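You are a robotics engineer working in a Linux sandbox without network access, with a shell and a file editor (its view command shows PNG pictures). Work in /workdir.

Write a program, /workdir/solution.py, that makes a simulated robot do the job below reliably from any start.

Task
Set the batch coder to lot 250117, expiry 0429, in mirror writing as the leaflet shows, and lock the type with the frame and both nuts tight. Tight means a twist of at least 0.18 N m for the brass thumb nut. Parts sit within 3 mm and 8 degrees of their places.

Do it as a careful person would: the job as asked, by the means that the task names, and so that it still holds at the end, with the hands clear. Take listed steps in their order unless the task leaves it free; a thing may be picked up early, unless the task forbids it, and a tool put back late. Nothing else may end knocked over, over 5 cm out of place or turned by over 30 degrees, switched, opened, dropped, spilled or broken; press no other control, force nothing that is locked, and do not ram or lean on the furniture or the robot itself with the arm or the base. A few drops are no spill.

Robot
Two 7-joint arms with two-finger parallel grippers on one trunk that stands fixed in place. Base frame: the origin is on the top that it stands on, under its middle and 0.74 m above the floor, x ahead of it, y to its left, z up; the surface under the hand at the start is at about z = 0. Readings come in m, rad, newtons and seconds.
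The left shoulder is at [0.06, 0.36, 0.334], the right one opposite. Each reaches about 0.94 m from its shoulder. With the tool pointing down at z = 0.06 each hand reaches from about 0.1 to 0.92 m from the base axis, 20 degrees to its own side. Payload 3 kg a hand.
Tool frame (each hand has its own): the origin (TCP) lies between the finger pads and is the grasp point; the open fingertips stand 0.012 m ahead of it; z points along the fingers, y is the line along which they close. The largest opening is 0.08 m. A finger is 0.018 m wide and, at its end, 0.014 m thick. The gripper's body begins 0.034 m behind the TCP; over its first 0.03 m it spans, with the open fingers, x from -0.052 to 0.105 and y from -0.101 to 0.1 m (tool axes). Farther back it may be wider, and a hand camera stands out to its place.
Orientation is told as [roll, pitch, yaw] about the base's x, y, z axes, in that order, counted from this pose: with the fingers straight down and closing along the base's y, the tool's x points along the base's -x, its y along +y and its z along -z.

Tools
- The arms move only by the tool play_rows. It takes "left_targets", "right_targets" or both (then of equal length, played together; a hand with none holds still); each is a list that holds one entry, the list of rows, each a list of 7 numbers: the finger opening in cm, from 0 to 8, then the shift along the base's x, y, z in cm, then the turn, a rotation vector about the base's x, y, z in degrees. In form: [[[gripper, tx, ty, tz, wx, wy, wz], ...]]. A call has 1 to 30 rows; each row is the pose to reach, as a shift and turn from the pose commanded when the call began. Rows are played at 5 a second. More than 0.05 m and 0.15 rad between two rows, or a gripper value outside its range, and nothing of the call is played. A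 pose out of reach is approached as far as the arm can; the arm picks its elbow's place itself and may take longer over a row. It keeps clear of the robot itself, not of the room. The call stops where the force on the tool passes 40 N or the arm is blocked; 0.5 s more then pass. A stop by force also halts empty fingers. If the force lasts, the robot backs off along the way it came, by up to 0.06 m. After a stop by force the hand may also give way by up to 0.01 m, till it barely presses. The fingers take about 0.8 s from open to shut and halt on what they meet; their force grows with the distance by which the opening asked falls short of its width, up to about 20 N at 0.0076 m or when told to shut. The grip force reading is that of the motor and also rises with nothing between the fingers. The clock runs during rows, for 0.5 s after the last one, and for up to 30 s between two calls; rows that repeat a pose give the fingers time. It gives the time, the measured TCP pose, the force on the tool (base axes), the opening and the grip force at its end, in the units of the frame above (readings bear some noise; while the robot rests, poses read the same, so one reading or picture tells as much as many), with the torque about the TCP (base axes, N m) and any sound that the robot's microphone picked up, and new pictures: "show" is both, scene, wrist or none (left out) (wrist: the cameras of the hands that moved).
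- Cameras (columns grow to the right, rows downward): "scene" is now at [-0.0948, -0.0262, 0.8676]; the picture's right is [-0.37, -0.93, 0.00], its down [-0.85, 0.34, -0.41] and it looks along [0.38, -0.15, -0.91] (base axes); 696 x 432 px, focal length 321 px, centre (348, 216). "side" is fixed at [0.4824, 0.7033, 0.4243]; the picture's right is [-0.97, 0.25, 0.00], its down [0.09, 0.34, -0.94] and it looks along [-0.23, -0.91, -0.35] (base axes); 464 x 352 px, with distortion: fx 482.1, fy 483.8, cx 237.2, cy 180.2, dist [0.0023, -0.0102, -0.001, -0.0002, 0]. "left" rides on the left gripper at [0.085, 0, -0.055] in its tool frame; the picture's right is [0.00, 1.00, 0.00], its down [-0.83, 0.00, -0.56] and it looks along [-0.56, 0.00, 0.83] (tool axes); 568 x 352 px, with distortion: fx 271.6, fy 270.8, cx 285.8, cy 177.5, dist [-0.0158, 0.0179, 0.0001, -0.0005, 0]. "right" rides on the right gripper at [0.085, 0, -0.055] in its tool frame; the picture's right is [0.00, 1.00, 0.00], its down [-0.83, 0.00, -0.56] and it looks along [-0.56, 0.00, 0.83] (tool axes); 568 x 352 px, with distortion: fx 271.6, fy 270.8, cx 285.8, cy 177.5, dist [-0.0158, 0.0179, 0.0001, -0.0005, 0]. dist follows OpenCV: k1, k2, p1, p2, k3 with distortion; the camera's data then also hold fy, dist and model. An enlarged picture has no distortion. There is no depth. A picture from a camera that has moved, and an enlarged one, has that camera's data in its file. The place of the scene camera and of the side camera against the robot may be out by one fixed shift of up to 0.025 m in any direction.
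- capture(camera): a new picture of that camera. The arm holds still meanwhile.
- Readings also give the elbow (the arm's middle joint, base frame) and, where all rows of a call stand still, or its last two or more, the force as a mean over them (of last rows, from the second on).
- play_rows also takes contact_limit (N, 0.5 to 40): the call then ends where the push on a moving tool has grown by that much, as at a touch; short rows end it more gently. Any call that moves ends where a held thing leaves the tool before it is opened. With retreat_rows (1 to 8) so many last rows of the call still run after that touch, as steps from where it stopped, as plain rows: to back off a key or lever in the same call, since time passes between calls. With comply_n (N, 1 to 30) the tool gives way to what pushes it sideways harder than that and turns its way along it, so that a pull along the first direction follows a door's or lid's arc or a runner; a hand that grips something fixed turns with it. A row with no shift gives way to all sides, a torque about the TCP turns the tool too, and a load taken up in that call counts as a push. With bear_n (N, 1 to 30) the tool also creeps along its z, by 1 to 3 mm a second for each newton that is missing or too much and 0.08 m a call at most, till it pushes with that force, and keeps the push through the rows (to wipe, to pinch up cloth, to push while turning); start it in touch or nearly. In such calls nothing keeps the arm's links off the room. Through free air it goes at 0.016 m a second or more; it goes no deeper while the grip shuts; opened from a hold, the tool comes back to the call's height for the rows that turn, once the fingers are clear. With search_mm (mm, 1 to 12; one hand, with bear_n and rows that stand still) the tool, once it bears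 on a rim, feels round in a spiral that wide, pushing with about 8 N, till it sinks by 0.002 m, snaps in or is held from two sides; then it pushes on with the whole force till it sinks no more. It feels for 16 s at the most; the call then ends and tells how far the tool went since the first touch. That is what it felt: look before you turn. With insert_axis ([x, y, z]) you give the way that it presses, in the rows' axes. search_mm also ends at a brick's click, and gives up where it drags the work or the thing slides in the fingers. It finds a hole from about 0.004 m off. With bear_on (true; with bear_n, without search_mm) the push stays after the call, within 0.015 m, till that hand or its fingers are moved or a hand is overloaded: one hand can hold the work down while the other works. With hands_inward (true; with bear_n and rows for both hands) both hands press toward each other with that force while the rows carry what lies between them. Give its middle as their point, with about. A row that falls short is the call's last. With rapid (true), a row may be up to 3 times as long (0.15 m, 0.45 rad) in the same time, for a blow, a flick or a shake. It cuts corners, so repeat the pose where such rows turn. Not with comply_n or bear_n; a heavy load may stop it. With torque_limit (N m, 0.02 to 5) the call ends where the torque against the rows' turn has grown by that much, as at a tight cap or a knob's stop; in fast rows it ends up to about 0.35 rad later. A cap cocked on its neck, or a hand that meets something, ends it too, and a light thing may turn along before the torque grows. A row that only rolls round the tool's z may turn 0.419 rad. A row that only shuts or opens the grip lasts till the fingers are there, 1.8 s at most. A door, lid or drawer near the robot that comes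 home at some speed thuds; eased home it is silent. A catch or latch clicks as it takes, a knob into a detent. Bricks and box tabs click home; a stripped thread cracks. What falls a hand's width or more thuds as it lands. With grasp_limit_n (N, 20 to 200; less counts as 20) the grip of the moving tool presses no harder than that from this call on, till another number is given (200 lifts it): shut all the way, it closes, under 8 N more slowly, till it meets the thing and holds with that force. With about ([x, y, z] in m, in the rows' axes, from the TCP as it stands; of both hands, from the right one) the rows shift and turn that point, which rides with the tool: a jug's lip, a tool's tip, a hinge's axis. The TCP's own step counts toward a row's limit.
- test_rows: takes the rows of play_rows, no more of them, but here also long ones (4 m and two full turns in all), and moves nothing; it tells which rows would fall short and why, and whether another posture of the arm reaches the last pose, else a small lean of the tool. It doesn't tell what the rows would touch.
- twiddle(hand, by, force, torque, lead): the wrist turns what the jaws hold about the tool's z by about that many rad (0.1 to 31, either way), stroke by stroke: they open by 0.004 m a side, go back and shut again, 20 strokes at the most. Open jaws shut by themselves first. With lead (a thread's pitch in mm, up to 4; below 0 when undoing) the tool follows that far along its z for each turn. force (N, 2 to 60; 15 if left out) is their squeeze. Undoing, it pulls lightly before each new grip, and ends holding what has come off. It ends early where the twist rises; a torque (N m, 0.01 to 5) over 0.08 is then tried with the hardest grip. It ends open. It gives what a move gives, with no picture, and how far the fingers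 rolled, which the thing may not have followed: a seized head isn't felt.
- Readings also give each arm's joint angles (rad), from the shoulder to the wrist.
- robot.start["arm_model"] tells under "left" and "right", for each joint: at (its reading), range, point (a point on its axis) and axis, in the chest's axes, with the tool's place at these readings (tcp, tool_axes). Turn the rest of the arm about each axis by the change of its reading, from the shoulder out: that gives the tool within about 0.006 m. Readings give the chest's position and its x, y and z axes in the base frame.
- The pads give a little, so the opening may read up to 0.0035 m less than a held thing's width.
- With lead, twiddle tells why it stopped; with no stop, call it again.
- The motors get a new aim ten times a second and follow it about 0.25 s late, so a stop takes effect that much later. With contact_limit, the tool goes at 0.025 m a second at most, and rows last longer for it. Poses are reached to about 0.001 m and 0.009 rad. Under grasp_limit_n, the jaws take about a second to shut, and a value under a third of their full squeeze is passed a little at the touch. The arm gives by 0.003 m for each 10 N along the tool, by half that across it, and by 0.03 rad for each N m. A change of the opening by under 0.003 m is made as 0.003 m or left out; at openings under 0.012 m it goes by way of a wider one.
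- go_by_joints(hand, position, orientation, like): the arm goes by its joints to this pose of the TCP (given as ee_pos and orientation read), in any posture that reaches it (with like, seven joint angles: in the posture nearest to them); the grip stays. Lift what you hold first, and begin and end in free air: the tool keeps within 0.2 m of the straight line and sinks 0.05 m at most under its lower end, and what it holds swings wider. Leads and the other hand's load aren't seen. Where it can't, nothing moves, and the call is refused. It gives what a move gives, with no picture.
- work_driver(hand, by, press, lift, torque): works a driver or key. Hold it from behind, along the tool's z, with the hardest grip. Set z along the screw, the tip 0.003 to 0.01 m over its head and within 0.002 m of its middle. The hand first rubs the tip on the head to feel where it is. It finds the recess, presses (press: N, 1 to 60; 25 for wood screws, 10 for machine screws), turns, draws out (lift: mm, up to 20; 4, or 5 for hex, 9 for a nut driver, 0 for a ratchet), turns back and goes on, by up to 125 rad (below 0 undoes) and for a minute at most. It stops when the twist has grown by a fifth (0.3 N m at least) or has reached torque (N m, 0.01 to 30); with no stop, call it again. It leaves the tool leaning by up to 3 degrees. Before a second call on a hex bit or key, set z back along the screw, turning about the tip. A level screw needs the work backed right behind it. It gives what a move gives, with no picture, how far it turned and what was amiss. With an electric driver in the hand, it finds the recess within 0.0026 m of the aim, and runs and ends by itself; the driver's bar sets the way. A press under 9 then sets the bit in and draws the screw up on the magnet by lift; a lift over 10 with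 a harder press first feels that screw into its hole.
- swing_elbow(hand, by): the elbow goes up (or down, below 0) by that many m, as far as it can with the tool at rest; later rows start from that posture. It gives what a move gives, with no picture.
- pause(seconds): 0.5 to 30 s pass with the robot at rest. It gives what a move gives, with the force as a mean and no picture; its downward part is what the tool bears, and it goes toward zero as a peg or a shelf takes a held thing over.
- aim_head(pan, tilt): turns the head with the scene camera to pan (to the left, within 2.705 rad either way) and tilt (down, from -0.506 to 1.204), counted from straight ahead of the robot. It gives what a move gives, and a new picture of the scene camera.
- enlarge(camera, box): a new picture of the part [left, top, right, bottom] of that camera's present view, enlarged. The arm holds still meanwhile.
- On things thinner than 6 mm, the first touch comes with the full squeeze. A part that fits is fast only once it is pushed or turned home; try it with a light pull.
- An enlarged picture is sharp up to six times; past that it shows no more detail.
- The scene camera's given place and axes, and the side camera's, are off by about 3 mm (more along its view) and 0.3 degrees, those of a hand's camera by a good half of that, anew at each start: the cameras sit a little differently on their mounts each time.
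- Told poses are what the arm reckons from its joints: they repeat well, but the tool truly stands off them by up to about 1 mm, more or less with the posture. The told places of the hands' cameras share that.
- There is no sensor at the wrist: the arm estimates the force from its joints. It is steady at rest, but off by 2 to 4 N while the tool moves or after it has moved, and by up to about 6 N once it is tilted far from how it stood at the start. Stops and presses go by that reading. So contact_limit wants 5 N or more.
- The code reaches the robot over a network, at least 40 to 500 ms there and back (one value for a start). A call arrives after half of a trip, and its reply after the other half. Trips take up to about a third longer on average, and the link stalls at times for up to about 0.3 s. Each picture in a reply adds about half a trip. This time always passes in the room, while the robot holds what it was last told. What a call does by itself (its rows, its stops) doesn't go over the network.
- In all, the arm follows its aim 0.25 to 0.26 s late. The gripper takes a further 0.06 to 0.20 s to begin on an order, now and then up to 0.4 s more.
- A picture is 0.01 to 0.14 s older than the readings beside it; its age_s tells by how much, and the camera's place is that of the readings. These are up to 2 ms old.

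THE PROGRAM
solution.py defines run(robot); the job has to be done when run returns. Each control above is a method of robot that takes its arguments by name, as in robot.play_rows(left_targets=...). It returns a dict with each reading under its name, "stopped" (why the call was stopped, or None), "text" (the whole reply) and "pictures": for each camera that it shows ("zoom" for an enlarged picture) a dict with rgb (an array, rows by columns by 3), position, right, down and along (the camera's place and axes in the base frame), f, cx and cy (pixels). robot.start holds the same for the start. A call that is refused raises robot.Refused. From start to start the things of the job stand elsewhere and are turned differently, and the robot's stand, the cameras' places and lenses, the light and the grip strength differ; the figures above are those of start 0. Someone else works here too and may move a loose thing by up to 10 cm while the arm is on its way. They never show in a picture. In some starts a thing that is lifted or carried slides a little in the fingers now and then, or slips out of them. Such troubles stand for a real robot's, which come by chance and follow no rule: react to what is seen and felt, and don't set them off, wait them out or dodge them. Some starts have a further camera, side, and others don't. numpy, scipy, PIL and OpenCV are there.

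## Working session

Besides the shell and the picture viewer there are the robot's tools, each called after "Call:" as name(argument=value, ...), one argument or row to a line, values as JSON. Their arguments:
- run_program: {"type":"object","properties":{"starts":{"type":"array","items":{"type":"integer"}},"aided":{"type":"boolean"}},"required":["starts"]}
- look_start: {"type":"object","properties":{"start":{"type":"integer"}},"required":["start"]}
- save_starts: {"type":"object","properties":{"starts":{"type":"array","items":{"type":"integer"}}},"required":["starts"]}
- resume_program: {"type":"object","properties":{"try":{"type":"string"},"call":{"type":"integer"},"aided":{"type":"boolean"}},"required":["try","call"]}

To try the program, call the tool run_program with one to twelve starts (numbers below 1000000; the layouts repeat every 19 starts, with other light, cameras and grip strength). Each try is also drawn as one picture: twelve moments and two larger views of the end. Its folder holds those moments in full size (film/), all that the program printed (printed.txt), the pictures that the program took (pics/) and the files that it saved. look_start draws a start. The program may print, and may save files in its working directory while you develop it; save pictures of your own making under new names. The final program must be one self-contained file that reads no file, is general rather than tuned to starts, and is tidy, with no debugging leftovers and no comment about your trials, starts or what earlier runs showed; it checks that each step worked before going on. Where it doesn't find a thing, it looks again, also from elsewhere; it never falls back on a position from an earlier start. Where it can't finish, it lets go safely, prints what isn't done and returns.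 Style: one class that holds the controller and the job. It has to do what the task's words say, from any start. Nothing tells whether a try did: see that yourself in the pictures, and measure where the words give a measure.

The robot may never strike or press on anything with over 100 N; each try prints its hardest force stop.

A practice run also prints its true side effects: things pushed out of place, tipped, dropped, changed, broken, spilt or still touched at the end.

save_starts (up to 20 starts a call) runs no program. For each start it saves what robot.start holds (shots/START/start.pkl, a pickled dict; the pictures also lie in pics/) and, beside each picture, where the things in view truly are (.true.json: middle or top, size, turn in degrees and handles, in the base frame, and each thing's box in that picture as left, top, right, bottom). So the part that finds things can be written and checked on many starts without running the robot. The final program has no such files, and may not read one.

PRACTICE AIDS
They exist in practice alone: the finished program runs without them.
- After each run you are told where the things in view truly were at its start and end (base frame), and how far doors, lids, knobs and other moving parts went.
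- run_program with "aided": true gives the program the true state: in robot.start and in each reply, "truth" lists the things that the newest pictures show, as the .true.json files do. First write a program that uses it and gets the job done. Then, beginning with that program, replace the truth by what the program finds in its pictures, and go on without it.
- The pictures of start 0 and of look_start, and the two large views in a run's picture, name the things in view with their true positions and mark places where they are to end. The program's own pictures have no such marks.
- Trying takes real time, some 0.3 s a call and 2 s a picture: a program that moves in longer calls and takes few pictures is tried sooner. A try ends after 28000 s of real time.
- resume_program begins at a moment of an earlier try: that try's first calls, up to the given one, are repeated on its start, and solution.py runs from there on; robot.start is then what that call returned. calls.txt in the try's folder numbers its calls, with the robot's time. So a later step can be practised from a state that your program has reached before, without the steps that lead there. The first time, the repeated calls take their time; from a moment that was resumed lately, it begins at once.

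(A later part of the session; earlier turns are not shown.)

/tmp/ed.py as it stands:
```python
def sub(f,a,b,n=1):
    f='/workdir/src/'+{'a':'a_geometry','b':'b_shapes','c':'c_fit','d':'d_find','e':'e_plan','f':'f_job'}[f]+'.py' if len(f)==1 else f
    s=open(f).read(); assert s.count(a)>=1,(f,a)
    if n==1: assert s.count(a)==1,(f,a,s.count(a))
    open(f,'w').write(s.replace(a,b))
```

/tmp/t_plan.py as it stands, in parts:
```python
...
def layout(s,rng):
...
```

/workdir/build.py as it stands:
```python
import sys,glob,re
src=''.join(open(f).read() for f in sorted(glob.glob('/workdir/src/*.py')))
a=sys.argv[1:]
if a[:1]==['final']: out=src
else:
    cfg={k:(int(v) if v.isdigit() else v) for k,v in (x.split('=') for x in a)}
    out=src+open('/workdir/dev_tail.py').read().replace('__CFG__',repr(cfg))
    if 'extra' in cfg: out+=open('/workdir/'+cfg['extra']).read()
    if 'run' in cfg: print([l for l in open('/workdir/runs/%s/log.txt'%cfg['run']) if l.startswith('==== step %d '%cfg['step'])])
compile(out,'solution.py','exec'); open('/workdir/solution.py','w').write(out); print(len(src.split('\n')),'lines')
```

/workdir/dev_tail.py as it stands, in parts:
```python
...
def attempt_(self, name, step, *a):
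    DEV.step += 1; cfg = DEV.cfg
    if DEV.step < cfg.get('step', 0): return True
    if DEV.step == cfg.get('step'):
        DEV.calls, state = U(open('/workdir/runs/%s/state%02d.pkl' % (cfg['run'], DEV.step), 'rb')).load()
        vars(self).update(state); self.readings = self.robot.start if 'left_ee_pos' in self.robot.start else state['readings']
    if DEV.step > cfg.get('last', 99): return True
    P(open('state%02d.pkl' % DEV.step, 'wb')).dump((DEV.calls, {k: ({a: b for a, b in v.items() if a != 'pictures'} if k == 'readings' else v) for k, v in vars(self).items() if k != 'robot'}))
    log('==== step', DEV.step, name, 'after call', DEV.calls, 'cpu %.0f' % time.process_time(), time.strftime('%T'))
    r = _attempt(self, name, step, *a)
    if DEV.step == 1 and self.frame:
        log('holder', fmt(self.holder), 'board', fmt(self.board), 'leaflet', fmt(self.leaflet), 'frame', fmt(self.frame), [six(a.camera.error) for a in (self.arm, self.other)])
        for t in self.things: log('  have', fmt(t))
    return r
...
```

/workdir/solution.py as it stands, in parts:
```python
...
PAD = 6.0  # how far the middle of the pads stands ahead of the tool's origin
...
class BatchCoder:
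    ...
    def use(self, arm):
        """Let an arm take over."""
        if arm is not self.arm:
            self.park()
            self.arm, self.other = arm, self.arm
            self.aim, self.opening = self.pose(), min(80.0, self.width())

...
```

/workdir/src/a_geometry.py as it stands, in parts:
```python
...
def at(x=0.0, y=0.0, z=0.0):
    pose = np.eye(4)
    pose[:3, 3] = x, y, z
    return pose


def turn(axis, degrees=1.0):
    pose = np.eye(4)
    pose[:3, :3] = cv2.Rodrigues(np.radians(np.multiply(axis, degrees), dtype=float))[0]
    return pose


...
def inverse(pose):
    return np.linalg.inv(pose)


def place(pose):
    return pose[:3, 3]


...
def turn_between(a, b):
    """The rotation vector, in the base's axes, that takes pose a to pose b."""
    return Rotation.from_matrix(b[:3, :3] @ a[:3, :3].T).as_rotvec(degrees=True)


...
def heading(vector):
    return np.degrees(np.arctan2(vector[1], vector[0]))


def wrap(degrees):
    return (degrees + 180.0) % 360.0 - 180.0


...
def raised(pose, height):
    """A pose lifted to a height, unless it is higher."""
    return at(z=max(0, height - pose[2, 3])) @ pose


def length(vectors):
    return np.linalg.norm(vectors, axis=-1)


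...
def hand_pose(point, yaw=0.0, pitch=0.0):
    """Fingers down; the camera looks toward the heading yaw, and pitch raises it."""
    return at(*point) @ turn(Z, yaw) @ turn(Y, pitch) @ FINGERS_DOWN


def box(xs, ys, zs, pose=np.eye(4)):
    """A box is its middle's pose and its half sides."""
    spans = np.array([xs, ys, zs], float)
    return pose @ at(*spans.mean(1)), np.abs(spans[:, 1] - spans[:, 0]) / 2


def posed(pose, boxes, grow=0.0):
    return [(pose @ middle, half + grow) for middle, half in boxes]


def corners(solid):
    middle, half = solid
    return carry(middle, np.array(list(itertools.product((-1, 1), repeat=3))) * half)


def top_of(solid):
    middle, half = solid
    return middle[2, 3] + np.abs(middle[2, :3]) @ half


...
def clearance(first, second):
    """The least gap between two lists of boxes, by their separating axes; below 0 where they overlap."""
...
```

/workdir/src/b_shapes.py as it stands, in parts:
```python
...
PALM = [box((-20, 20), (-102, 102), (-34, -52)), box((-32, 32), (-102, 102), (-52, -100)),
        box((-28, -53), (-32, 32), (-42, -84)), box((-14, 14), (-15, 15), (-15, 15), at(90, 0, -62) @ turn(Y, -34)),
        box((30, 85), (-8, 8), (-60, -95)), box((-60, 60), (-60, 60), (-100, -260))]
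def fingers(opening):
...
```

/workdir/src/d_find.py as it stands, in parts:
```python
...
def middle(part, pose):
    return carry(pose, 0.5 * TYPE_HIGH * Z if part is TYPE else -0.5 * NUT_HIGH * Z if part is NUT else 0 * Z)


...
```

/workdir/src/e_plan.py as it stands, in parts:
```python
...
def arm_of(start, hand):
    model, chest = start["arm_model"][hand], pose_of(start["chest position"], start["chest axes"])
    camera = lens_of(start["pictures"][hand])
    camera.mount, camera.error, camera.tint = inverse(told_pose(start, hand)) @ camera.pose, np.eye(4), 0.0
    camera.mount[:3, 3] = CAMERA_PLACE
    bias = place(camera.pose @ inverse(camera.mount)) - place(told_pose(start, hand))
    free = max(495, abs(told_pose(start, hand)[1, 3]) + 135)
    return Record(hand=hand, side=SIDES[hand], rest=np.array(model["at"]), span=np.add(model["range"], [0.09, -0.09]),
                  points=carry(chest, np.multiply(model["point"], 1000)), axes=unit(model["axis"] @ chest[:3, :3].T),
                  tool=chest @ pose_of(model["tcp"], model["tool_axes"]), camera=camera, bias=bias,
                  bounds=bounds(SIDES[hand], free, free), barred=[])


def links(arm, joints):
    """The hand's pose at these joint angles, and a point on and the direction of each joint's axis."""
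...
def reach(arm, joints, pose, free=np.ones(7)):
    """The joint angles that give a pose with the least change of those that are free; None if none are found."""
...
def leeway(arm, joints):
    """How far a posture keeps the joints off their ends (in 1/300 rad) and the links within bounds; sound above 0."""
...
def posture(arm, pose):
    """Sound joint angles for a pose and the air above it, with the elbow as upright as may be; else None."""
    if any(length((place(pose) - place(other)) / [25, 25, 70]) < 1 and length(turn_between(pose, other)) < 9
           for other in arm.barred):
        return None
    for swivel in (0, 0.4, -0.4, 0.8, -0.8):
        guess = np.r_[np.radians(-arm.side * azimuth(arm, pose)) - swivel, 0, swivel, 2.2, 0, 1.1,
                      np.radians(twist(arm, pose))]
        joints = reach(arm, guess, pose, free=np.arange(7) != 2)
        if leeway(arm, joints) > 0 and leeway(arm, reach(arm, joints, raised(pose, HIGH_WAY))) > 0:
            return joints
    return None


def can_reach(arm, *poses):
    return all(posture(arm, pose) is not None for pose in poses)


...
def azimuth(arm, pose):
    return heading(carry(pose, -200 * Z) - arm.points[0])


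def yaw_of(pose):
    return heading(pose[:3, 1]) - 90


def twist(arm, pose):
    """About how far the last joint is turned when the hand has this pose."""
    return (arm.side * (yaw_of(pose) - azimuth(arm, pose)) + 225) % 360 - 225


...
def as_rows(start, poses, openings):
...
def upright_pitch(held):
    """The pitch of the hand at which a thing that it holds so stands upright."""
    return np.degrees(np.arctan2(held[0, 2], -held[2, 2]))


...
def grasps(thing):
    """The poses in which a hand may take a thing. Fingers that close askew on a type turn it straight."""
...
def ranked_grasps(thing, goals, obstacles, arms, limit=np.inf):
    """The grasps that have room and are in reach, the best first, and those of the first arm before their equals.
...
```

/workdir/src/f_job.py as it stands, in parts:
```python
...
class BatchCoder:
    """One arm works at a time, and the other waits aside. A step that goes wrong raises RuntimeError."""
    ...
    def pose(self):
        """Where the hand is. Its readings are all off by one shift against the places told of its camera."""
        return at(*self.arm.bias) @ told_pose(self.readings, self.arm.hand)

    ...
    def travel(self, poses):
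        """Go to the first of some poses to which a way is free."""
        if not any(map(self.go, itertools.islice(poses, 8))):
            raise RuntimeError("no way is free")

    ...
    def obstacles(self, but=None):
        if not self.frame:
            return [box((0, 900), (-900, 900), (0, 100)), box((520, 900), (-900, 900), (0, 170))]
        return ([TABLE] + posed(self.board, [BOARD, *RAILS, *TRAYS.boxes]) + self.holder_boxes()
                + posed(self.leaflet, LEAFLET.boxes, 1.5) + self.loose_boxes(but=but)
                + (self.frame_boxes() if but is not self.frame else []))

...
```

```bash
cd /workdir && cat > /tmp/t9.py <<'E'
import sys; sys.argv=sys.argv[:1]
exec(open('/tmp/t_plan.py').read().split("if __name__")[0])
for s,x,y,h in ((9,187,-335,'right'),(0,188,-282,'right'),(1,177,357,'left'),(16,183,-191,'right')):
  job=layout(s,None)
  t=[t for t in job.things if length(middle(t.part,t.pose)[:2]-[x,y])<3][0]
  if s!=1: job.things=[o for o in job.things if o is t or o.figure in (None,'3','8')]
  ob=job.obstacles(but=t); arm=job.arms[h]
  print(s,x,y,'top toward',round(heading(t.pose[:3,2])),t.stance,'board',place(job.board)[:2], 'near',[(o.figure,middle(o.part,o.pose)[:2].round()) for o in job.things if o is not t and length(place(o.pose)-place(t.pose))<150])
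  standing=[b for b in ob if top_of(b)>t.ground+1]; best={}
  for g in grasps(t):
    p=round(upright_pitch(inverse(g.pose)))
    if p<29 or abs(wrap(yaw_of(g.pose)))>70 or g.margin!=1: continue
    cf=clearance(posed(g.pose,fingers(g.opening)),standing); cp=clearance(posed(g.pose,PALM),ob); cb=clearance(posed(g.pose,PALM),arm.bounds)
    k=(p,); v=min(cf,cp-3,cb-3)
    if k not in best or v>best[k][0]: best[k]=(v,cf,cp,cb,g)
  for k,(v,cf,cp,cb,g) in best.items():
    guess=np.r_[np.radians(-arm.side*azimuth(arm,g.pose)),0,0,2.2,0,1.1,np.radians(twist(arm,g.pose))]
    q=reach(arm,guess,g.pose,free=np.arange(7)!=2)
    print('   ',k,place(g.pose).round(),round(yaw_of(g.pose)),g.width,'fingers %.1f palm %.1f bounds %.1f'%(cf,cp,cb),q,None if q is None else reach(arm,q,raised(g.pose,145)),can_reach(arm,g.pose))
E
python3 /tmp/t9.py
```

```text
9 187 -335 top toward -177 on its wide side board [ 350. -120.] near []
    (29,) [ 189. -335.   17.] 3 22.0 fingers 3.6 palm 15.9 bounds 8.8 [ 0.21  0.16  0.    3.13  0.22  0.36 -0.07] [ 0.25 -0.7  -0.18  3.2  -0.08  1.14  0.15] False
    (35,) [ 183. -335.   17.] 3 17.2 fingers 8.3 palm 8.6 bounds 14.3 [ 0.18  0.19  0.    3.08  0.16  0.48 -0.04] [ 0.2  -0.59 -0.09  3.15  0.    1.18  0.09] False
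    (40,) [ 190. -335.   17.] 3 22.0 fingers 3.0 palm 3.9 bounds 29.1 [ 0.15  0.23  0.    3.01  0.12  0.6  -0.02] [ 0.16 -0.45 -0.05  3.08  0.03  1.21  0.06] False
    (46,) [ 198. -334.   16.] 3 22.0 fingers -2.4 palm -0.6 bounds 30.0 [ 0.14  0.29  0.    2.91  0.09  0.74 -0.01] [ 0.14 -0.31 -0.03  2.99  0.05  1.26  0.04] False
0 188 -282 top toward 95 on its wide side board [350. -70.] near [('8', array([ 285., -285.]))]
    (29,) [ 185. -283.   18.] -6 25.0 fingers 6.3 palm 16.5 bounds 13.0 [ 0.53  0.17  0.    3.08  0.77  0.42 -0.16] [ 0.48 -0.69 -0.23  3.2   0.07  1.08  0.39] False
    (35,) [ 186. -282.   18.] 5 25.0 fingers 6.1 palm 9.2 bounds 18.9 [ 0.47  0.2   0.    3.03  0.43  0.53 -0.06] [ 0.5  -0.52 -0.17  3.11  0.09  1.13  0.23] False
    (40,) [ 186. -282.   17.] 5 25.0 fingers 5.7 palm 2.9 bounds 27.1 [ 0.43  0.24  0.    2.97  0.37  0.63 -0.04] [ 0.45 -0.42 -0.12  3.05  0.14  1.18  0.17] False
    (46,) [ 186. -282.   17.] 5 25.0 fingers 5.0 palm -4.5 bounds 30.0 [ 0.39  0.29  0.    2.91  0.32  0.75 -0.02] [ 0.41 -0.3  -0.08  2.99  0.17  1.24  0.13] False
1 177 357 top toward 0 upright board [300.  80.] near []
    (29,) [179. 359.  36.] 42 13.0 fingers 10.1 palm 30.0 bounds 5.6 [-0.06  0.02  0.    3.2   0.76  0.45 -0.1 ] [-0.25 -0.87 -0.08  3.29  0.16  1.19  0.35] False
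    (35,) [180. 355.  36.] -37 17.2 fingers 9.9 palm 28.1 bounds 12.9 [ 0.18  0.06  0.    3.14 -0.5   0.56  0.05] [ 0.21 -0.67  0.16  3.21 -0.1   1.18 -0.27] False
    (40,) [181. 357.  36.] -4 17.2 fingers 18.0 palm 21.2 bounds 19.3 [ 0.04  0.12  0.    3.06 -0.03  0.66  0.  ] [ 0.04 -0.49  0.01  3.11 -0.01  1.22 -0.02] False
    (46,) [181. 355.  35.] -26 17.2 fingers 11.9 palm 18.2 bounds 27.1 [ 0.21  0.18  0.    3.   -0.26  0.76  0.02] [ 0.2  -0.39  0.07  3.06 -0.13  1.26 -0.11] False
16 183 -191 top toward 139 on its wide side board [350. -70.] near []
    (29,) [ 180. -187.   17.] -19 17.2 fingers 3.0 palm 15.9 bounds 29.5 [ 0.86  0.21  0.    2.95  1.23  0.5  -0.04] [ 0.79 -0.54 -0.14  3.14  0.47  0.87  0.65] False
    (35,) [ 181. -187.   17.] -19 17.2 fingers 2.8 palm 8.5 bounds 30.0 [ 0.77  0.23  0.    2.92  1.13  0.6  -0.03] [ 0.73 -0.45 -0.13  3.09  0.54  0.95  0.54] False
    (40,) [ 181. -188.   17.] -19 17.2 fingers 2.5 palm 2.8 bounds 30.0 [ 0.69  0.27  0.    2.89  1.05  0.69 -0.02] [ 0.68 -0.38 -0.12  3.05  0.58  1.02  0.47] False
    (46,) [ 183. -194.   16.] 27 25.0 fingers -1.3 palm -0.6 bounds 30.0 [0.79 0.35 0.   2.74 0.31 0.85 0.02] [ 0.81 -0.14 -0.05  2.81  0.21  1.25  0.14] True
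```

```bash
cd /workdir && cat > /tmp/cand.py <<'E'
import sys; sys.argv=sys.argv[:1]
exec(open('/tmp/t_plan.py').read().split("if __name__")[0])
C=[]
for s,x,y,h in ((9,187,-335,'left'),(0,188,-282,'left'),(1,177,357,'right'),(16,183,-191,'left'),(17,109,72,'right'),(17,109,72,'left'),(16,99,135,'right'),(16,99,135,'left')):
  job=layout(s,None)
  t=[t for t in job.things if length(middle(t.part,t.pose)[:2]-[x,y])<3][0]
  if t.figure=='9': job.things=[o for o in job.things if o is t or o.figure in (None,'3','8')]
  ob=job.obstacles(but=t); arm=job.arms[h]; full=arm.bounds
  arm.bounds=[box((-80,20),(-20,20),(0,900))]+[box((-100,95),(y-35,y+35),(0,400)) for y in (360,-360)]
  seen=[]; n=0
  for g in ranked_grasps(t,[job.holder],ob,[arm]):
    if any(length(place(g.pose)-place(o))<8 and length(turn_between(g.pose,o))<4 for o in seen): continue
    seen.append(g.pose); C.append((s,x,h,g.pose,g.opening,g.cost,g.margin,g.width,clearance(posed(g.pose,PALM),full),leeway(Record(**{**vars(arm),'bounds':full}),posture(arm,g.pose)))); n+=1
    if n>=45: break
  print(s,x,h,n)
pickle.dump(C,open('/workdir/cand.pkl','wb'))
E
python3 /tmp/cand.py
cat > x3.py <<'E'
def run_(self):
    out=[]; C=pickle.load(open('/workdir/cand.pkl','rb'))
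    for tilt,pan in ((0.1,0.7),(0.1,-0.7)): self.robot.r.aim_head(pan=pan,tilt=tilt)
    for arm in (self.other,self.arm):
        self.use(arm)
        self.travel([hand_pose((400,100*arm.side,200))])
        for c in C:
            if c[2]!=arm.hand: continue
            rows=as_rows(self.aim,[raised(c[3],145),c[3]],c[4])
            try: txt=self.robot.r.test_rows(**{f'{arm.hand}_targets':[rows]})['text']
            except self.robot.Refused as e: txt='REF '+str(e)
            out.append((c,txt))
    pickle.dump(out,open('oracle.pkl','wb'))
BatchCoder.run=run_
E
python3 build.py extra=x3.py
```

```text
9 187 left 33
0 188 left 32
1 177 right 40
16 183 left 43
17 109 right 45
17 109 left 45
16 99 right 45
16 99 left 25
1563 lines
```

Call:
run_program(
  starts=[1],
)

```text
start 1: the program ran to its end; ended at 0 s after 1 calls; force stops 0; side effects: none; picture: runs/029_start1/film.png
truly, at the start (base frame, m): blue type holder middle [0.27, 0.08, 0.029], turned -90.0 degrees; figure zero type middle [0.351, 0.388, 0.021], turned 101.0 degrees; figure zero type middle [0.464, 0.102, 0.007], turned 5.0 degrees; figure one type middle [0.463, 0.235, 0.007], turned 177.0 degrees; figure one type middle [0.177, 0.357, 0.021], turned -26.0 degrees; figure two type middle [0.187, 0.18, 0.021], turned 87.0 degrees; figure two type middle [0.16, 0.13, 0.021], turned -82.0 degrees; figure four type middle [0.377, -0.045, 0.021], turned -72.0 degrees; figure five type middle [0.287, -0.269, 0.007], turned 41.0 degrees; figure seven type middle [0.183, 0.021, 0.021], turned -94.0 degrees; figure nine type middle [0.159, -0.07, 0.021], turned 113.0 degrees; locking frame middle [0.385, 0.08, 0.019], turned -90.0 degrees; brass thumb nut middle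 [0.359, 0.227, 0.014], turned 138.0 degrees; brass thumb nut middle [0.408, 0.193, 0.014], turned 86.0 degrees; coder leaflet middle [0.575, 0.08, 0.133], turned -90.0 degrees; coder work board middle [0.3, 0.08, 0.008], turned -90.0 degrees
truly, at the end (base frame, m): blue type holder middle [0.27, 0.08, 0.029], turned -90.0 degrees; figure zero type middle [0.351, 0.388, 0.021], turned 101.0 degrees; figure zero type middle [0.464, 0.102, 0.007], turned 5.0 degrees; figure one type middle [0.463, 0.235, 0.007], turned 177.0 degrees; figure one type middle [0.177, 0.357, 0.021], turned -26.0 degrees; figure two type middle [0.187, 0.18, 0.021], turned 87.0 degrees; figure two type middle [0.16, 0.13, 0.021], turned -82.0 degrees; figure four type middle [0.377, -0.045, 0.021], turned -72.0 degrees; figure five type middle [0.287, -0.269, 0.007], turned 41.0 degrees; figure seven type middle [0.183, 0.021, 0.021], turned -94.0 degrees; figure nine type middle [0.159, -0.07, 0.021], turned 113.0 degrees; locking frame middle [0.385, 0.08, 0.019], turned -90.0 degrees; brass thumb nut middle [0.359, 0.227, 0.014], turned 138.0 degrees; brass thumb nut middle [0.408, 0.193, 0.014], turned 86.0 degrees; coder leaflet middle [0.575, 0.08, 0.133], turned -90.0 degrees; coder work board middle [0.3, 0.08, 0.008], turned -90.0 degrees
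Traceback (most recent call last):
  File "solution.py", line 1665, in run
    try: DEV.job.run()
         ~~~~~~~~~~~^^
  File "solution.py", line 1670, in run_
    for tilt,pan in ((0.1,0.7),(0.1,-0.7)): self.robot.r.aim_head(pan=pan,tilt=tilt)
                                            ~~~~~~~~~~~~~~~~~~~~~^^^^^^^^^^^^^^^^^^^
Refused: no such method
```

```bash
cd /workdir && python3 - <<'E'
exec(open('/tmp/ed.py').read())
sub('/workdir/x3.py',"    for tilt,pan in ((0.1,0.7),(0.1,-0.7)): self.robot.r.aim_head(pan=pan,tilt=tilt)\n","    if 'head pan, tilt' in self.readings:\n        for tilt,pan in ((0.1,0.7),(0.1,-0.7)): self.robot.r.aim_head(pan=pan,tilt=tilt)\n")
import pickle
for s in range(19):
    st=pickle.load(open(f'/workdir/shots/{s}/start.pkl','rb')); print(s,'head' if 'head pan, tilt' in st else '',[round(x,2) for x in st['pictures']['scene']['position']],[round(x,2) for x in st['pictures']['side']['position']] if 'side' in st['pictures'] else '',st['chest position'], [round(x,2) for x in st['left_ee_pos']+st['right_ee_pos']])
E
python3 build.py extra=x3.py
```

```text
0 head [np.float64(-0.09), np.float64(-0.03), np.float64(0.87)] [np.float64(0.48), np.float64(0.7), np.float64(0.42)] [0.0001, 0.0, 0.3339] [0.56, -0.04, 0.36, 0.39, -0.4, 0.35]
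1  [np.float64(0.24), np.float64(0.88), np.float64(0.71)] [np.float64(-0.05), np.float64(-0.03), np.float64(1.06)] [-0.0001, -0.0, 0.3339] [0.44, 0.52, 0.36, 0.51, 0.03, 0.29]
2  [np.float64(0.05), np.float64(0.91), np.float64(0.65)] [np.float64(0.29), np.float64(1.39), np.float64(0.4)] [-0.0, 0.0001, 0.3341] [0.42, 0.51, 0.36, 0.62, 0.07, 0.28]
3  [np.float64(0.24), np.float64(0.6), np.float64(0.7)] [np.float64(-0.02), np.float64(-0.1), np.float64(0.97)] [0.0, -0.0, 0.334] [0.51, 0.23, 0.25, 0.5, -0.19, 0.29]
4  [np.float64(0.15), np.float64(1.05), np.float64(0.81)] [np.float64(-0.08), np.float64(-0.02), np.float64(1.36)] [0.0001, -0.0001, 0.3338] [0.53, 0.31, 0.28, 0.66, -0.19, 0.29]
5 head [np.float64(-0.1), np.float64(-0.04), np.float64(0.87)] [np.float64(0.34), np.float64(0.74), np.float64(0.54)] [0.0001, 0.0001, 0.334] [0.61, 0.22, 0.35, 0.58, -0.26, 0.34]
6  [np.float64(0.31), np.float64(0.8), np.float64(0.61)] [np.float64(0.09), np.float64(-0.01), np.float64(1.0)] [0.0001, 0.0001, 0.3339] [0.57, 0.35, 0.26, 0.64, -0.07, 0.25]
7  [np.float64(0.34), np.float64(0.76), np.float64(0.61)] [np.float64(0.1), np.float64(0.04), np.float64(1.02)] [0.0, -0.0001, 0.3341] [0.48, 0.33, 0.27, 0.54, -0.04, 0.28]
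8  [np.float64(0.28), np.float64(0.7), np.float64(0.72)] [np.float64(-0.02), np.float64(0.02), np.float64(1.34)] [0.0001, 0.0, 0.3339] [0.49, 0.34, 0.26, 0.56, -0.08, 0.33]
9  [np.float64(0.32), np.float64(0.97), np.float64(0.84)] [np.float64(0.04), np.float64(-0.12), np.float64(1.04)] [0.0001, -0.0, 0.334] [0.55, 0.07, 0.35, 0.55, -0.37, 0.33]
10  [np.float64(0.12), np.float64(0.7), np.float64(0.64)] [np.float64(0.53), np.float64(1.51), np.float64(0.61)] [-0.0, -0.0002, 0.334] [0.49, 0.31, 0.33, 0.55, -0.1, 0.31]
11  [np.float64(0.17), np.float64(0.7), np.float64(0.77)] [np.float64(0.04), np.float64(0.1), np.float64(1.02)] [-0.0001, 0.0001, 0.334] [0.55, 0.43, 0.29, 0.67, -0.17, 0.3]
12  [np.float64(0.1), np.float64(0.61), np.float64(0.73)] [np.float64(0.49), np.float64(1.12), np.float64(0.44)] [0.0, 0.0001, 0.3338] [0.51, 0.16, 0.33, 0.55, -0.3, 0.32]
13  [np.float64(0.23), np.float64(0.69), np.float64(0.74)] [np.float64(-0.08), np.float64(1.14), np.float64(0.53)] [-0.0001, 0.0001, 0.3339] [0.46, 0.32, 0.32, 0.56, -0.05, 0.34]
14  [np.float64(0.09), np.float64(0.62), np.float64(0.7)] [np.float64(0.41), np.float64(1.13), np.float64(0.43)] [0.0001, 0.0001, 0.334] [0.48, 0.26, 0.3, 0.53, -0.17, 0.28]
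15  [np.float64(0.54), np.float64(0.69), np.float64(0.67)] [np.float64(0.04), np.float64(0.19), np.float64(1.01)] [0.0, -0.0001, 0.3341] [0.61, 0.28, 0.35, 0.56, -0.22, 0.29]
16  [np.float64(0.24), np.float64(0.68), np.float64(0.63)] [np.float64(0.01), np.float64(-0.09), np.float64(1.04)] [0.0001, 0.0, 0.334] [0.6, 0.21, 0.35, 0.57, -0.39, 0.35]
17  [np.float64(-0.1), np.float64(-0.27), np.float64(0.9)] [np.float64(0.43), np.float64(0.95), np.float64(0.45)] [0.0001, 0.0001, 0.3341] [0.44, 0.49, 0.36, 0.53, 0.08, 0.27]
18  [np.float64(0.26), np.float64(0.61), np.float64(0.81)] [np.float64(0.1), np.float64(-0.22), np.float64(1.02)] [0.0003, -0.0001, 0.3339] [0.48, 0.21, 0.3, 0.56, -0.32, 0.27]
1563 lines
```

Call:
run_program(
  starts=[0,1],
)

```text
start 0: the program ran to its end; ended at 73 s after 320 calls; force stops 0; side effects: none; picture: runs/030_start0/film.png
truly, at the start (base frame, m): blue type holder middle [0.306, -0.02, 0.029], turned 87.0 degrees; figure zero type middle [0.449, 0.174, 0.021], turned -8.0 degrees; figure zero type middle [0.345, 0.145, 0.021], turned -84.0 degrees; figure one type middle [0.488, 0.006, 0.021], turned -5.0 degrees; figure one type middle [0.183, 0.104, 0.007], turned -80.0 degrees; figure two type middle [0.21, 0.221, 0.021], turned -161.0 degrees; figure two type middle [0.278, -0.183, 0.021], turned 131.0 degrees; figure four type middle [0.479, -0.212, 0.021], turned 154.0 degrees; figure five type middle [0.493, -0.306, 0.021], turned 12.0 degrees; figure seven type middle [0.218, -0.399, 0.021], turned 36.0 degrees; figure nine type middle [0.188, -0.282, 0.007], turned 95.0 degrees; locking frame middle [0.435, -0.07, 0.019], turned -90.0 degrees; brass thumb nut middle [0.409, -0.192, 0.014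], turned 134.0 degrees; brass thumb nut middle [0.4, -0.284, 0.014], turned 171.0 degrees; coder leaflet middle [0.616, -0.075, 0.133], turned -91.0 degrees; figure eight type middle [0.285, -0.285, 0.021], turned -93.0 degrees
truly, at the end (base frame, m): blue type holder middle [0.306, -0.02, 0.029], turned 87.0 degrees; figure zero type middle [0.449, 0.174, 0.021], turned -8.0 degrees; figure zero type middle [0.345, 0.145, 0.021], turned -84.0 degrees; figure one type middle [0.488, 0.006, 0.021], turned -5.0 degrees; figure one type middle [0.183, 0.104, 0.007], turned -80.0 degrees; figure two type middle [0.21, 0.221, 0.021], turned -161.0 degrees; figure two type middle [0.278, -0.183, 0.021], turned 131.0 degrees; figure four type middle [0.479, -0.212, 0.021], turned 154.0 degrees; figure five type middle [0.493, -0.306, 0.021], turned 12.0 degrees; figure seven type middle [0.218, -0.399, 0.021], turned 36.0 degrees; figure nine type middle [0.188, -0.282, 0.007], turned 95.0 degrees; locking frame middle [0.435, -0.07, 0.019], turned -90.0 degrees; brass thumb nut middle [0.409, -0.192, 0.014], turned 134.0 degrees; brass thumb nut middle [0.4, -0.284, 0.014], turned 171.0 degrees; coder work board middle [0.35, -0.07, 0.008], turned -90.0 degrees; coder leaflet middle [0.616, -0.075, 0.133], turned -91.0 degrees

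start 1: the program ran to its end; ended at 68 s after 320 calls; force stops 0; side effects: none; picture: runs/030_start1/film.png
truly, at the start (base frame, m): blue type holder middle [0.27, 0.08, 0.029], turned -90.0 degrees; figure zero type middle [0.351, 0.388, 0.021], turned 101.0 degrees; figure zero type middle [0.464, 0.102, 0.007], turned 5.0 degrees; figure one type middle [0.463, 0.235, 0.007], turned 177.0 degrees; figure one type middle [0.177, 0.357, 0.021], turned -26.0 degrees; figure two type middle [0.187, 0.18, 0.021], turned 87.0 degrees; figure two type middle [0.16, 0.13, 0.021], turned -82.0 degrees; figure four type middle [0.377, -0.045, 0.021], turned -72.0 degrees; figure five type middle [0.287, -0.269, 0.007], turned 41.0 degrees; figure seven type middle [0.183, 0.021, 0.021], turned -94.0 degrees; figure nine type middle [0.159, -0.07, 0.021], turned 113.0 degrees; locking frame middle [0.385, 0.08, 0.019], turned -90.0 degrees; brass thumb nut middle [0.359, 0.227, 0.014], turned 138.0 degrees; brass thumb nut middle [0.408, 0.193, 0.014], turned 86.0 degrees; coder leaflet middle [0.575, 0.08, 0.133], turned -90.0 degrees; coder work board middle [0.3, 0.08, 0.008], turned -90.0 degrees
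truly, at the end (base frame, m): blue type holder middle [0.27, 0.08, 0.029], turned -90.0 degrees; figure zero type middle [0.351, 0.388, 0.021], turned 101.0 degrees; figure zero type middle [0.464, 0.102, 0.007], turned 5.0 degrees; figure one type middle [0.463, 0.235, 0.007], turned 177.0 degrees; figure one type middle [0.177, 0.357, 0.021], turned -26.0 degrees; figure two type middle [0.187, 0.18, 0.021], turned 87.0 degrees; figure two type middle [0.16, 0.13, 0.021], turned -82.0 degrees; figure four type middle [0.377, -0.045, 0.021], turned -72.0 degrees; figure five type middle [0.287, -0.269, 0.007], turned 41.0 degrees; figure seven type middle [0.183, 0.021, 0.021], turned -94.0 degrees; figure nine type middle [0.159, -0.07, 0.021], turned 113.0 degrees; locking frame middle [0.385, 0.08, 0.019], turned -90.0 degrees; brass thumb nut middle [0.359, 0.227, 0.014], turned 138.0 degrees; brass thumb nut middle [0.408, 0.193, 0.014], turned 86.0 degrees; coder leaflet middle [0.575, 0.08, 0.133], turned -90.0 degrees; coder work board middle [0.3, 0.08, 0.008], turned -90.0 degrees
```

```bash
cd /workdir && ls runs/030_start0/pics; cat runs/030_start1/log.txt | grep -v "^.test" | cut -c1-200| head -20; cat > /tmp/o3.py <<'E'
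import sys; sys.path.insert(0,'/workdir')
from devlib import *
O=pickle.load(open('/workdir/runs/030_start1/oracle.pkl','rb')); O0=pickle.load(open('/workdir/runs/030_start0/oracle.pkl','rb'))
L=lambda t:'OK' if 'every' in t else 'ot' if 'another' in t else '--'
last=None
for (c,t),(_,t0) in zip(O,O0):
    if c[:3]!=last: print('\n',c[:3]); last=c[:3]; n=0
    n+=1
    if c[1]>150 and (L(t)!='--' or n<8) and n<34 or n<7: print('%s%s y%d p%d c%.0f m%d w%d f%d l%d'%(L(t),L(t0),yaw_of(c[3])%360,round(upright_pitch(inverse(c[3]))),*c[5:]),end=' | ')
E
python3 /tmp/o3.py; python3 -c "
import cv2,glob,numpy as np
f=sorted(glob.glob('/workdir/runs/030_start0/pics/*scene.png'))[-2:]
cv2.imwrite('/workdir/v/m.png',np.hstack([cv2.imread(x) for x in f]))"
```

```text
000_left.json
000_left.png
000_right.json
000_right.png
000_scene.json
000_scene.png
000_side.json
000_side.png
001_scene.json
001_scene.png
002_scene.json
002_scene.png
.2 3.0 l 11  [400.6 320.4 659.2] [ 0.  -0.1  0. ] F [-0.6, 0.7, 0.2] Tz 0.05 w 80.1 0.1 q3 0.2 q7 -1   
.4 5.3 r 7  [ 399.8 -101.   201.4] [0. 0. 0.] F [0.7, 0.6, -1.1] Tz -0.17 w 80.1 0.0 q3 0.1 q7 37   
.5 28.9 r 1  [ 400.  -100.8  201.3] [0. 0. 0.] F [0.9, 0.8, -1.1] Tz -0.17 w 80.1 0.0 q3 0.1 q7 37   
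.6 31.5 r HOP hand=right [ 400.1 -321.5  661.6] [ 0.1 -0.1  0. ] F [1.1, 0.3, -0.9] Tz -0.2 w 80.1 0.1 q3 0.0 q7 6   
.8 32.5 r 1  [ 400.4 -321.   661.2] [0. 0. 0.] F [1.3, 0.0, -1.0] Tz -0.2 w 80.1 0.1 q3 0.0 q7 6   
.9 33.4 l 1  [400.7 320.6 659.2] [0. 0. 0.] F [-0.2, 0.8, 0.4] Tz 0.09 w 80.1 0.0 q3 0.2 q7 -1   
.10 36.0 l HOP hand=left [400.7 100.8 200. ] [ 0.1 -0.1  0. ] F [-0.3, 1.0, 0.5] Tz 0.11 w 80.1 0.0 q3 0.0 q7 37   
.12 37.1 l 1  [400.5 100.7 200. ] [0.1 0.  0. ] F [-0.2, 0.8, 0.4] Tz 0.11 w 80.1 0.1 q3 0.0 q7 37   

 (1, 177, 'right')
---- y165 p0 c6 m3 w17 f-38 l-34 | ---- y176 p0 c8 m3 w17 f-29 l-34 | ---- y154 p-20 c11 m3 w17 f-13 l-35 | ---- y334 p29 c11 m3 w17 f-26 l-27 | ---- y154 p-31 c11 m3 w17 f0 l-25 | ---- y334 p35 c11 m3 w17 f-15 l-20 | ---- y334 p40 c11 m3 w17 f-8 l-14 | 
 (17, 109, 'right')
otot y181 p0 c6 m3 w13 f-7 l0 | OKOK y90 p0 c6 m3 w25 f-6 l-28 | otot y270 p0 c6 m3 w25 f-6 l-28 | OKOK y1 p20 c7 m3 w13 f10 l-11 | OKOK y170 p0 c7 m3 w13 f-17 l0 | otot y192 p0 c7 m3 w13 f-3 l0 | 
 (16, 99, 'right')
OKOK y51 p0 c1 m3 w17 f-4 l-35 | OKOK y40 p0 c2 m3 w17 f7 l-35 | OKOK y62 p0 c2 m3 w17 f-7 l-35 | OKOK y29 p0 c3 m3 w17 f23 l-35 | OKOK y73 p0 c3 m3 w17 f2 l-35 | OKOK y140 p0 c6 m3 w13 f-1 l-35 | 
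 (9, 187, 'left')
---- y182 p0 c10 m3 w17 f-24 l-20 | ---- y182 p-20 c11 m3 w17 f3 l-28 | ---- y171 p0 c11 m3 w17 f-29 l-20 | ---- y2 p29 c11 m3 w17 f-23 l-15 | ---- y2 p35 c12 m3 w17 f-11 l-6 | ---- y171 p-20 c13 m3 w17 f0 l-27 | ---- y2 p20 c13 m1 w17 f-41 l-28 | 
 (0, 188, 'left')
---- y5 p0 c11 m3 w25 f-29 l-31 | ---- y185 p0 c11 m3 w25 f-20 l-31 | ---- y5 p20 c12 m3 w25 f-26 l-22 | ---- y354 p0 c12 m3 w25 f-25 l-31 | ---- y174 p0 c12 m3 w25 f-25 l-31 | ---- y5 p29 c13 m3 w25 f-21 l-12 | ---- y5 p35 c13 m3 w25 f-9 l-4 | OKOK y196 p-20 c18 m1 w25 f3 l-22 | ot-- y343 p29 c25 m-1 w25 f-7 l-12 | OKOK y5 p40 c25 m-1 w25 f-1 l3 | otot y343 p35 c26 m-1 w25 f-7 l-3 | OKOK y354 p40 c27 m-1 w25 f-1 l5 | otot y343 p40 c29 m-1 w25 f-3 l5 | 
 (16, 183, 'left')
---- y160 p46 c5 m1 w17 f0 l-18 | ---- y160 p40 c6 m1 w17 f-1 l-4 | ---- y149 p40 c7 m1 w17 f-20 l3 | ---- y138 p40 c10 m-1 w17 f-27 l3 | otot y160 p0 c12 m1 w17 f-3 l2 | OKOK y340 p0 c12 m1 w17 f-3 l2 | otot y160 p20 c13 m1 w17 f-3 l4 | ot-- y160 p29 c13 m1 w17 f-3 l2 | otot y149 p0 c13 m1 w17 f-4 l4 | OKOK y329 p0 c13 m1 w17 f-4 l4 | otot y160 p-20 c13 m1 w17 f-3 l-2 | OKOK y340 p20 c13 m1 w17 f-3 l-2 | ot-- y160 p35 c13 m1 w17 f-2 l1 | OKOK y340 p29 c14 m1 w17 f2 l0 | OKOK y340 p35 c14 m1 w17 f8 l4 | otot y149 p29 c14 m1 w17 f0 l5 | otot y149 p35 c15 m1 w17 f-12 l4 | otot y149 p20 c18 m-1 w17 f-1 l6 | OKOK y329 p-20 c18 m-1 w17 f-1 l6 | otot y138 p0 c19 m-1 w17 f-6 l4 | OKOK y318 p0 c19 m-1 w17 f-6 l4 | otot y138 p20 c20 m-1 w17 f8 l9 | OKOK y318 p-20 c20 m-1 w17 f8 l9 | otot y138 p29 c20 m-1 w17 f7 l6 | otot y149 p-20 c22 m-1 w17 f-4 l-4 | OKOK y329 p20 c22 m-1 w17 f-4 l-4 | OKOK y329 p29 c23 m-1 w17 f-4 l-3 | OKOK y329 p35 c23 m-1 w17 f-4 l0 | otot y160 p0 c23 m-1 w22 f-6 l3 | 
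 (17, 109, 'left')
OKOK y1 p20 c9 m3 w13 f10 l17 | OKOK y1 p29 c9 m3 w13 f10 l21 | OKOK y1 p35 c10 m3 w13 f11 l44 | OKOK y350 p20 c10 m3 w13 f20 l-1 | OKOK y350 p29 c10 m3 w13 f20 l19 | OKOK y350 p35 c10 m3 w13 f20 l41 | 
 (16, 99, 'left')
OKOK y321 p46 c9 m3 w13 f-1 l54 | OKOK y321 p40 c10 m3 w13 f-1 l42 | OKOK y321 p35 c10 m3 w13 f-1 l33 | otot y140 p-31 c10 m3 w13 f-1 l21 | OKOK y321 p29 c10 m3 w13 f-1 l11 | OKOK y310 p46 c10 m3 w13 f-6 l38 | 
```

View /workdir/v/m.png

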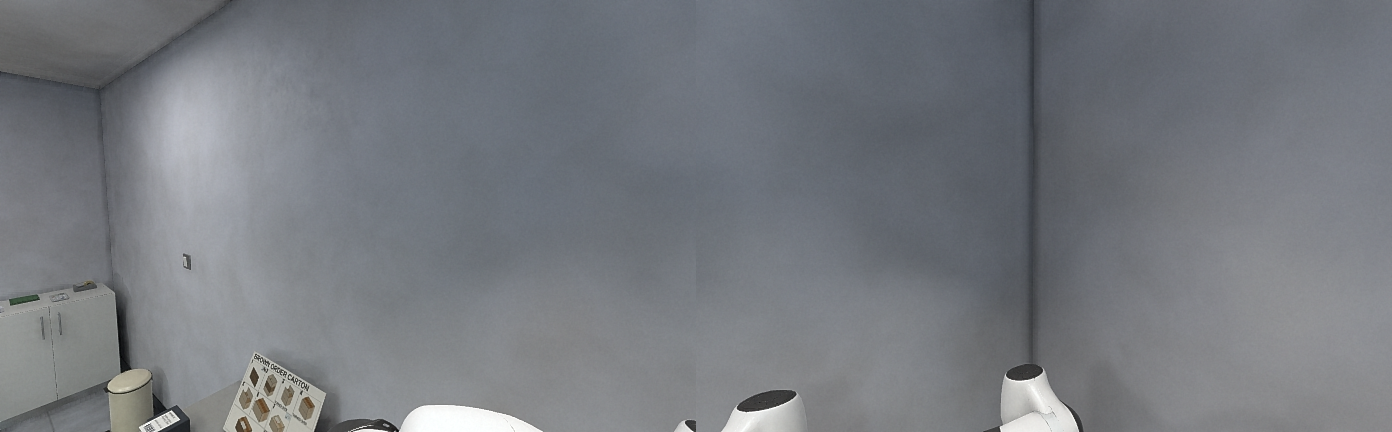

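```bash
cd /workdir && python3 - <<'E'
exec(open('/tmp/ed.py').read())
sub('e','''    """Sound joint angles for a pose and the air above it, with the elbow as upright as may be; else None."""
''','''    """Sound joint angles for a pose and the air above it; None if there are none.

    The elbow is as upright as may be. Close to the shoulder, the wrist may have to be rolled over.
    """
''')
sub('e','''    for swivel in (0, 0.4, -0.4, 0.8, -0.8):
        guess = np.r_[np.radians(-arm.side * azimuth(arm, pose)) - swivel, 0, swivel, 2.2, 0, 1.1,
                      np.radians(twist(arm, pose))]
        joints = reach(arm, guess, pose, free=np.arange(7) != 2)
''','''    swing, turned = np.radians(-arm.side * azimuth(arm, pose)), np.radians(twist(arm, pose))
    guesses = [(2, [swing - swivel, 0, swivel, 2.2, 0, 1.1, turned]) for swivel in (0, 0.4, -0.4, 0.8, -0.8)]
    if length((place(pose) - arm.points[0])[:2]) < 260:
        guesses += [(4, [swing, 0.3, 0, 2.8, roll, 0.1, (turned - roll + 3.9) % (2 * np.pi) - 3.9])
                    for roll in (1.5, -1.5, 2.1, -2.1, 2.55, -2.55)]
    for fixed, guess in guesses:
        joints = reach(arm, np.array(guess), pose, free=np.arange(7) != fixed)
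''')
E
python3 /tmp/t_order.py | cut -c1-220
```

```text
0 
    7 upright (218,-399) top0: move l y215 p-20 c11.5 m3 w17 f7; move l y215 p-31 c11.7 m3 w17 f18; move r y306 p46 c12.1 m3 w13 f30; move r y306 p40 c12.2 m3 w13 f30 
    9 on its wide side (188,-282) top95: move l y196 p-20 c22.2 m-1 w25 f3
1 
    5 on its wide side (287,-269) top-131: move l y250 p0 c11.0 m3 w17 f30; move l y250 p-20 c11.2 m3 w17 f30; move l y228 p0 c13.3 m1 w17 f30; move l y239 p20 c14.3 m1 w17 f14 
    1 upright (177,357) top0: move r y165 p-31 c13.5 m3 w17 f6; move r y356 p46 c25.3 m-1 w17 f3 
    1 on its wide side (463,235) top0: move l y179 p29 c13.0 m1 w22 f30; move r y179 p29 c14.0 m1 w22 f30; move l y179 p35 c14.0 m1 w22 f30; move r y179 p35 c14.4 m1 w22 f30 
    0 on its wide side (464,102) top1: move l y181 p29 c11.7 m1 w22 f30; move r y181 p29 c12.7 m1 w22 f30; move l y1 p-20 c13.7 m1 w22 f30; move r y1 p-20 c14.7 m1 w22 f30
2
3
4 
    2 upright (211,295) top0: move r y164 p-20 c10.2 m3 w13 f28; move r y344 p29 c10.7 m3 w13 f6; move r y175 p0 c10.7 m3 w13 f7; move r y164 p-31 c10.8 m3 w13 f30
5 
    9 upright (225,-320) top0: move l y169 p0 c10.6 m3 w13 f12; move l y158 p-20 c11.2 m3 w13 f30; move r y338 p46 c11.7 m3 w13 f30; move l y338 p29 c12.1 m3 w13 f20
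6 
    2 upright (224,376) top0: fit r y201 p0 c10.6 m1 w17 f4; move l y43 p46 c11.4 m3 w17 f30; move r y132 p-31 c11.4 m3 w13 f9; move l y324 p46 c12.9 m3 w13 f30 
    1 upright (206,278) top0: move r y104 p-31 c9.3 m3 w17 f17; move r y115 p-20 c10.5 m3 w17 f6; move r y194 p-20 c10.6 m3 w13 f23; move l y14 p46 c11.5 m3 w13 f30 
    0 on its wide side (514,67) top4: move l y4 p-20 c14.1 m1 w22 f30; move l y184 p29 c14.7 m1 w22 f30; move r y4 p-20 c14.8 m1 w22 f30; move r y184 p29 c15.4 m1 w22 f30
7 
    2 upright (211,325) top0: move l y20 p46 c11.5 m3 w13 f30; move r y200 p-20 c11.9 m3 w13 f24; move r y178 p0 c12.7 m3 w13 f7; move r y20 p29 c12.8 m3 w13 f6
8
9 
    4 on its narrow side (516,-169) top1: move r y181 p29 c12.3 m1 w13 f30; move r y1 p-20 c12.7 m3 w13 f30; move l y181 p29 c12.8 m1 w13 f30; move l y1 p-20 c13.2 m3 w13 f30 
    9 on its wide side (187,-335) top-177: move l y182 p-20 c14.7 m1 w22 f9; move l y2 p40 c23.0 m-1 w22 f3
10 
    9 upright (217,-304) top0: move l y197 p-20 c9.8 m3 w17 f30; move l y17 p29 c10.2 m3 w17 f12; move l y186 p0 c10.3 m3 w17 f11; move l y197 p-31 c10.3 m3 w17 f30
11
12
13 
    2 upright (227,354) top0: fit r y159 p0 c11.1 m1 w17 f8; move l y48 p46 c11.7 m3 w13 f30; move r y137 p-20 c12.9 m1 w17 f9; move r y137 p-31 c13.1 m1 w17 f18 
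    1 upright (212,314) top0: move l y23 p46 c11.6 m3 w13 f30; move r y203 p-20 c11.7 m3 w13 f20; move r y181 p0 c12.5 m3 w13 f8; move r y23 p29 c12.6 m3 w13 f7
14 
    1 upright (206,298) top0: move r y117 p-31 c9.7 m3 w13 f13; move r y207 p-20 c11.4 m3 w17 f8; move r y196 p-20 c12.5 m3 w17 f23; move r y138 p-20 c12.5 m3 w13 f15
15
16 
    7 upright (217,-380) top0: move r y331 p46 c11.8 m3 w13 f30; move r y342 p46 c13.0 m3 w13 f30; move l y173 p0 c13.6 m3 w13 f8; move l y219 p-31 c13.9 m3 w17 f12 
    9 on its wide side (183,-191) top138: move l y340 p35 c14.5 m1 w17 f8; move l y138 p20 c19.6 m-1 w17 f8; move l y318 p-20 c19.6 m-1 w17 f8; move l y138 p29 c20.0 m-1 w17 f7
17 
    1 upright (243,355) top0: move l y346 p46 c10.3 m3 w17 f30; move l y346 p40 c10.4 m3 w17 f30; fit r y166 p0 c10.5 m3 w17 f28; move r y346 p20 c11.6 m3 w17 f21
18
```

```bash
cd /workdir && cat > /tmp/t10.py <<'E'
import sys; sys.argv=sys.argv[:1]
exec(open('/tmp/t_plan.py').read().split("if __name__")[0])
job=layout(1,None); arm=job.arms['left']
rng=np.random.default_rng(0)
for yaw,pitch in ((180,-20),(180,-31),(0,35),(0,46),(0,55),(60,46),(90,46),(90,0),(135,-31)):
    pose=hand_pose((179,357,36),yaw,pitch); S=[]
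    for k in range(150):
        q=rng.uniform(*arm.span.T); 
        for _ in range(12):
            now, points, axes = links(arm, q)
            miss = np.r_[(place(pose) - place(now)) / 1000, np.radians(turn_between(now, pose))]
            rates = np.vstack([np.cross(axes, place(now) - points).T / 1000, axes.T])
            ch=rates.T @ np.linalg.solve(rates @ rates.T + 1e-3 * np.eye(6), miss); q=np.clip(q+ch/max(1,np.abs(ch).max()),*(arm.span+[.1,-.1]).T)
        q=reach(arm,q,pose)
        if q is None: continue
        l=min(*(q-arm.span[:,0]),*(arm.span[:,1]-q))
        if l>-0.03: S.append((l,leeway(arm,q),leeway(arm,reach(arm,q,raised(pose,145))),q))
    print(yaw,pitch,len(S),'hand %.0f'%clearance(posed(pose,PALM),arm.bounds))
    for s in sorted(S,key=lambda s:-s[0])[:3]: print('    %.2f %.0f %.0f'%s[:3],s[3])
E
python3 /tmp/t10.py
```

```text
180 -20 18 hand 28
    0.09 28 -139 [ 2.68 -0.48 -2.48  2.83  2.46 -0.36  0.88]
    0.09 28 -138 [ 2.68 -0.48 -2.48  2.83  2.46 -0.36  0.88]
    0.09 27 -119 [-0.31  0.45  0.45  2.79  2.68 -0.33  0.6 ]
180 -31 1 hand 30
    -0.02 -7 -87 [-0.3   0.6   0.38  2.65  2.79 -0.51  0.44]
0 35 0 hand 11
0 46 60 hand 28
    0.09 -58 -58 [ 1.99  1.54 -1.12  2.85  1.36  1.92 -0.96]
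    0.09 -58 -58 [-1.16 -1.54  2.02  2.86  1.36  1.92 -0.96]
    0.09 -58 -58 [-1.16 -1.54  2.02  2.86  1.36  1.92 -0.96]
0 55 76 hand 30
    0.19 -58 -58 [ 1.82  1.45 -1.1   2.76  1.19  1.86 -0.96]
    0.19 -58 -58 [-1.33 -1.43  2.04  2.76  1.18  1.85 -0.96]
    0.19 -58 -58 [ 1.35 -1.42 -2.05  2.76 -1.18  1.82  0.97]
60 46 23 hand -9
    -0.02 -11 -48 [-1.69 -1.43  1.99  2.96  1.57  2.07 -0.53]
    -0.02 -7 -49 [-1.7  -1.4   1.98  2.96  1.56  2.04 -0.53]
    -0.02 -15 -47 [-1.68 -1.45  1.99  2.96  1.58  2.09 -0.53]
90 46 13 hand -39
    0.03 -36 -75 [-1.33  0.78  0.21  2.69 -2.74 -0.46 -3.12]
    0.03 -36 -75 [-1.33  0.78  0.21  2.69 -2.74 -0.46 -3.12]
    0.03 -35 -76 [-1.31  0.77  0.19  2.7  -2.72 -0.46 -3.15]
90 0 0 hand -39
135 -31 5 hand 6
    0.03 10 -78 [ 0.43  0.56  0.1   2.7   2.71 -0.45  0.18]
    0.03 9 -78 [ 0.41  0.55  0.12  2.7   2.69 -0.46  0.2 ]
    0.03 8 -78 [ 0.41  0.55  0.12  2.7   2.69 -0.46  0.21]
```

```bash
cd /workdir && cat > x3.py <<'E'
def run_(self):
    out=[]
    small=[box((-100,112),(y-52,y+52),(0,400)) for y in (360,-360)]
    for arm in (self.other,self.arm):
        self.use(arm)
        self.travel([hand_pose((400,100*arm.side,200))])
        pt=np.array({'left':(181,-335,10),'right':(177,357,31)}[arm.hand]) if 'SECOND' not in globals() else None
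        for yaw in range(0,360,15):
          for pitch in (-31,-20,0,20,35,46,55):
            for roll in (0,-20,20):
                p=hand_pose(pt,yaw,pitch)@turn(X,roll)@at(z=-PAD)
                c=clearance(posed(p,PALM),small)
                if c<0 or min(corners(s)[:,2].min() for s in posed(p,PALM))<3: continue
                if roll and yaw%30: continue
                rows=as_rows(self.aim,[raised(p,100),p],35)
                try: txt=self.robot.r.test_rows(**{f'{arm.hand}_targets':[rows]})['text']
                except self.robot.Refused as e: txt='REF '+str(e)
                out.append((arm.hand,yaw,pitch,roll,p,c,txt))
    pickle.dump(out,open('oracle.pkl','wb'))
BatchCoder.run=run_
E
python3 build.py extra=x3.py
```

```text
1569 lines
```

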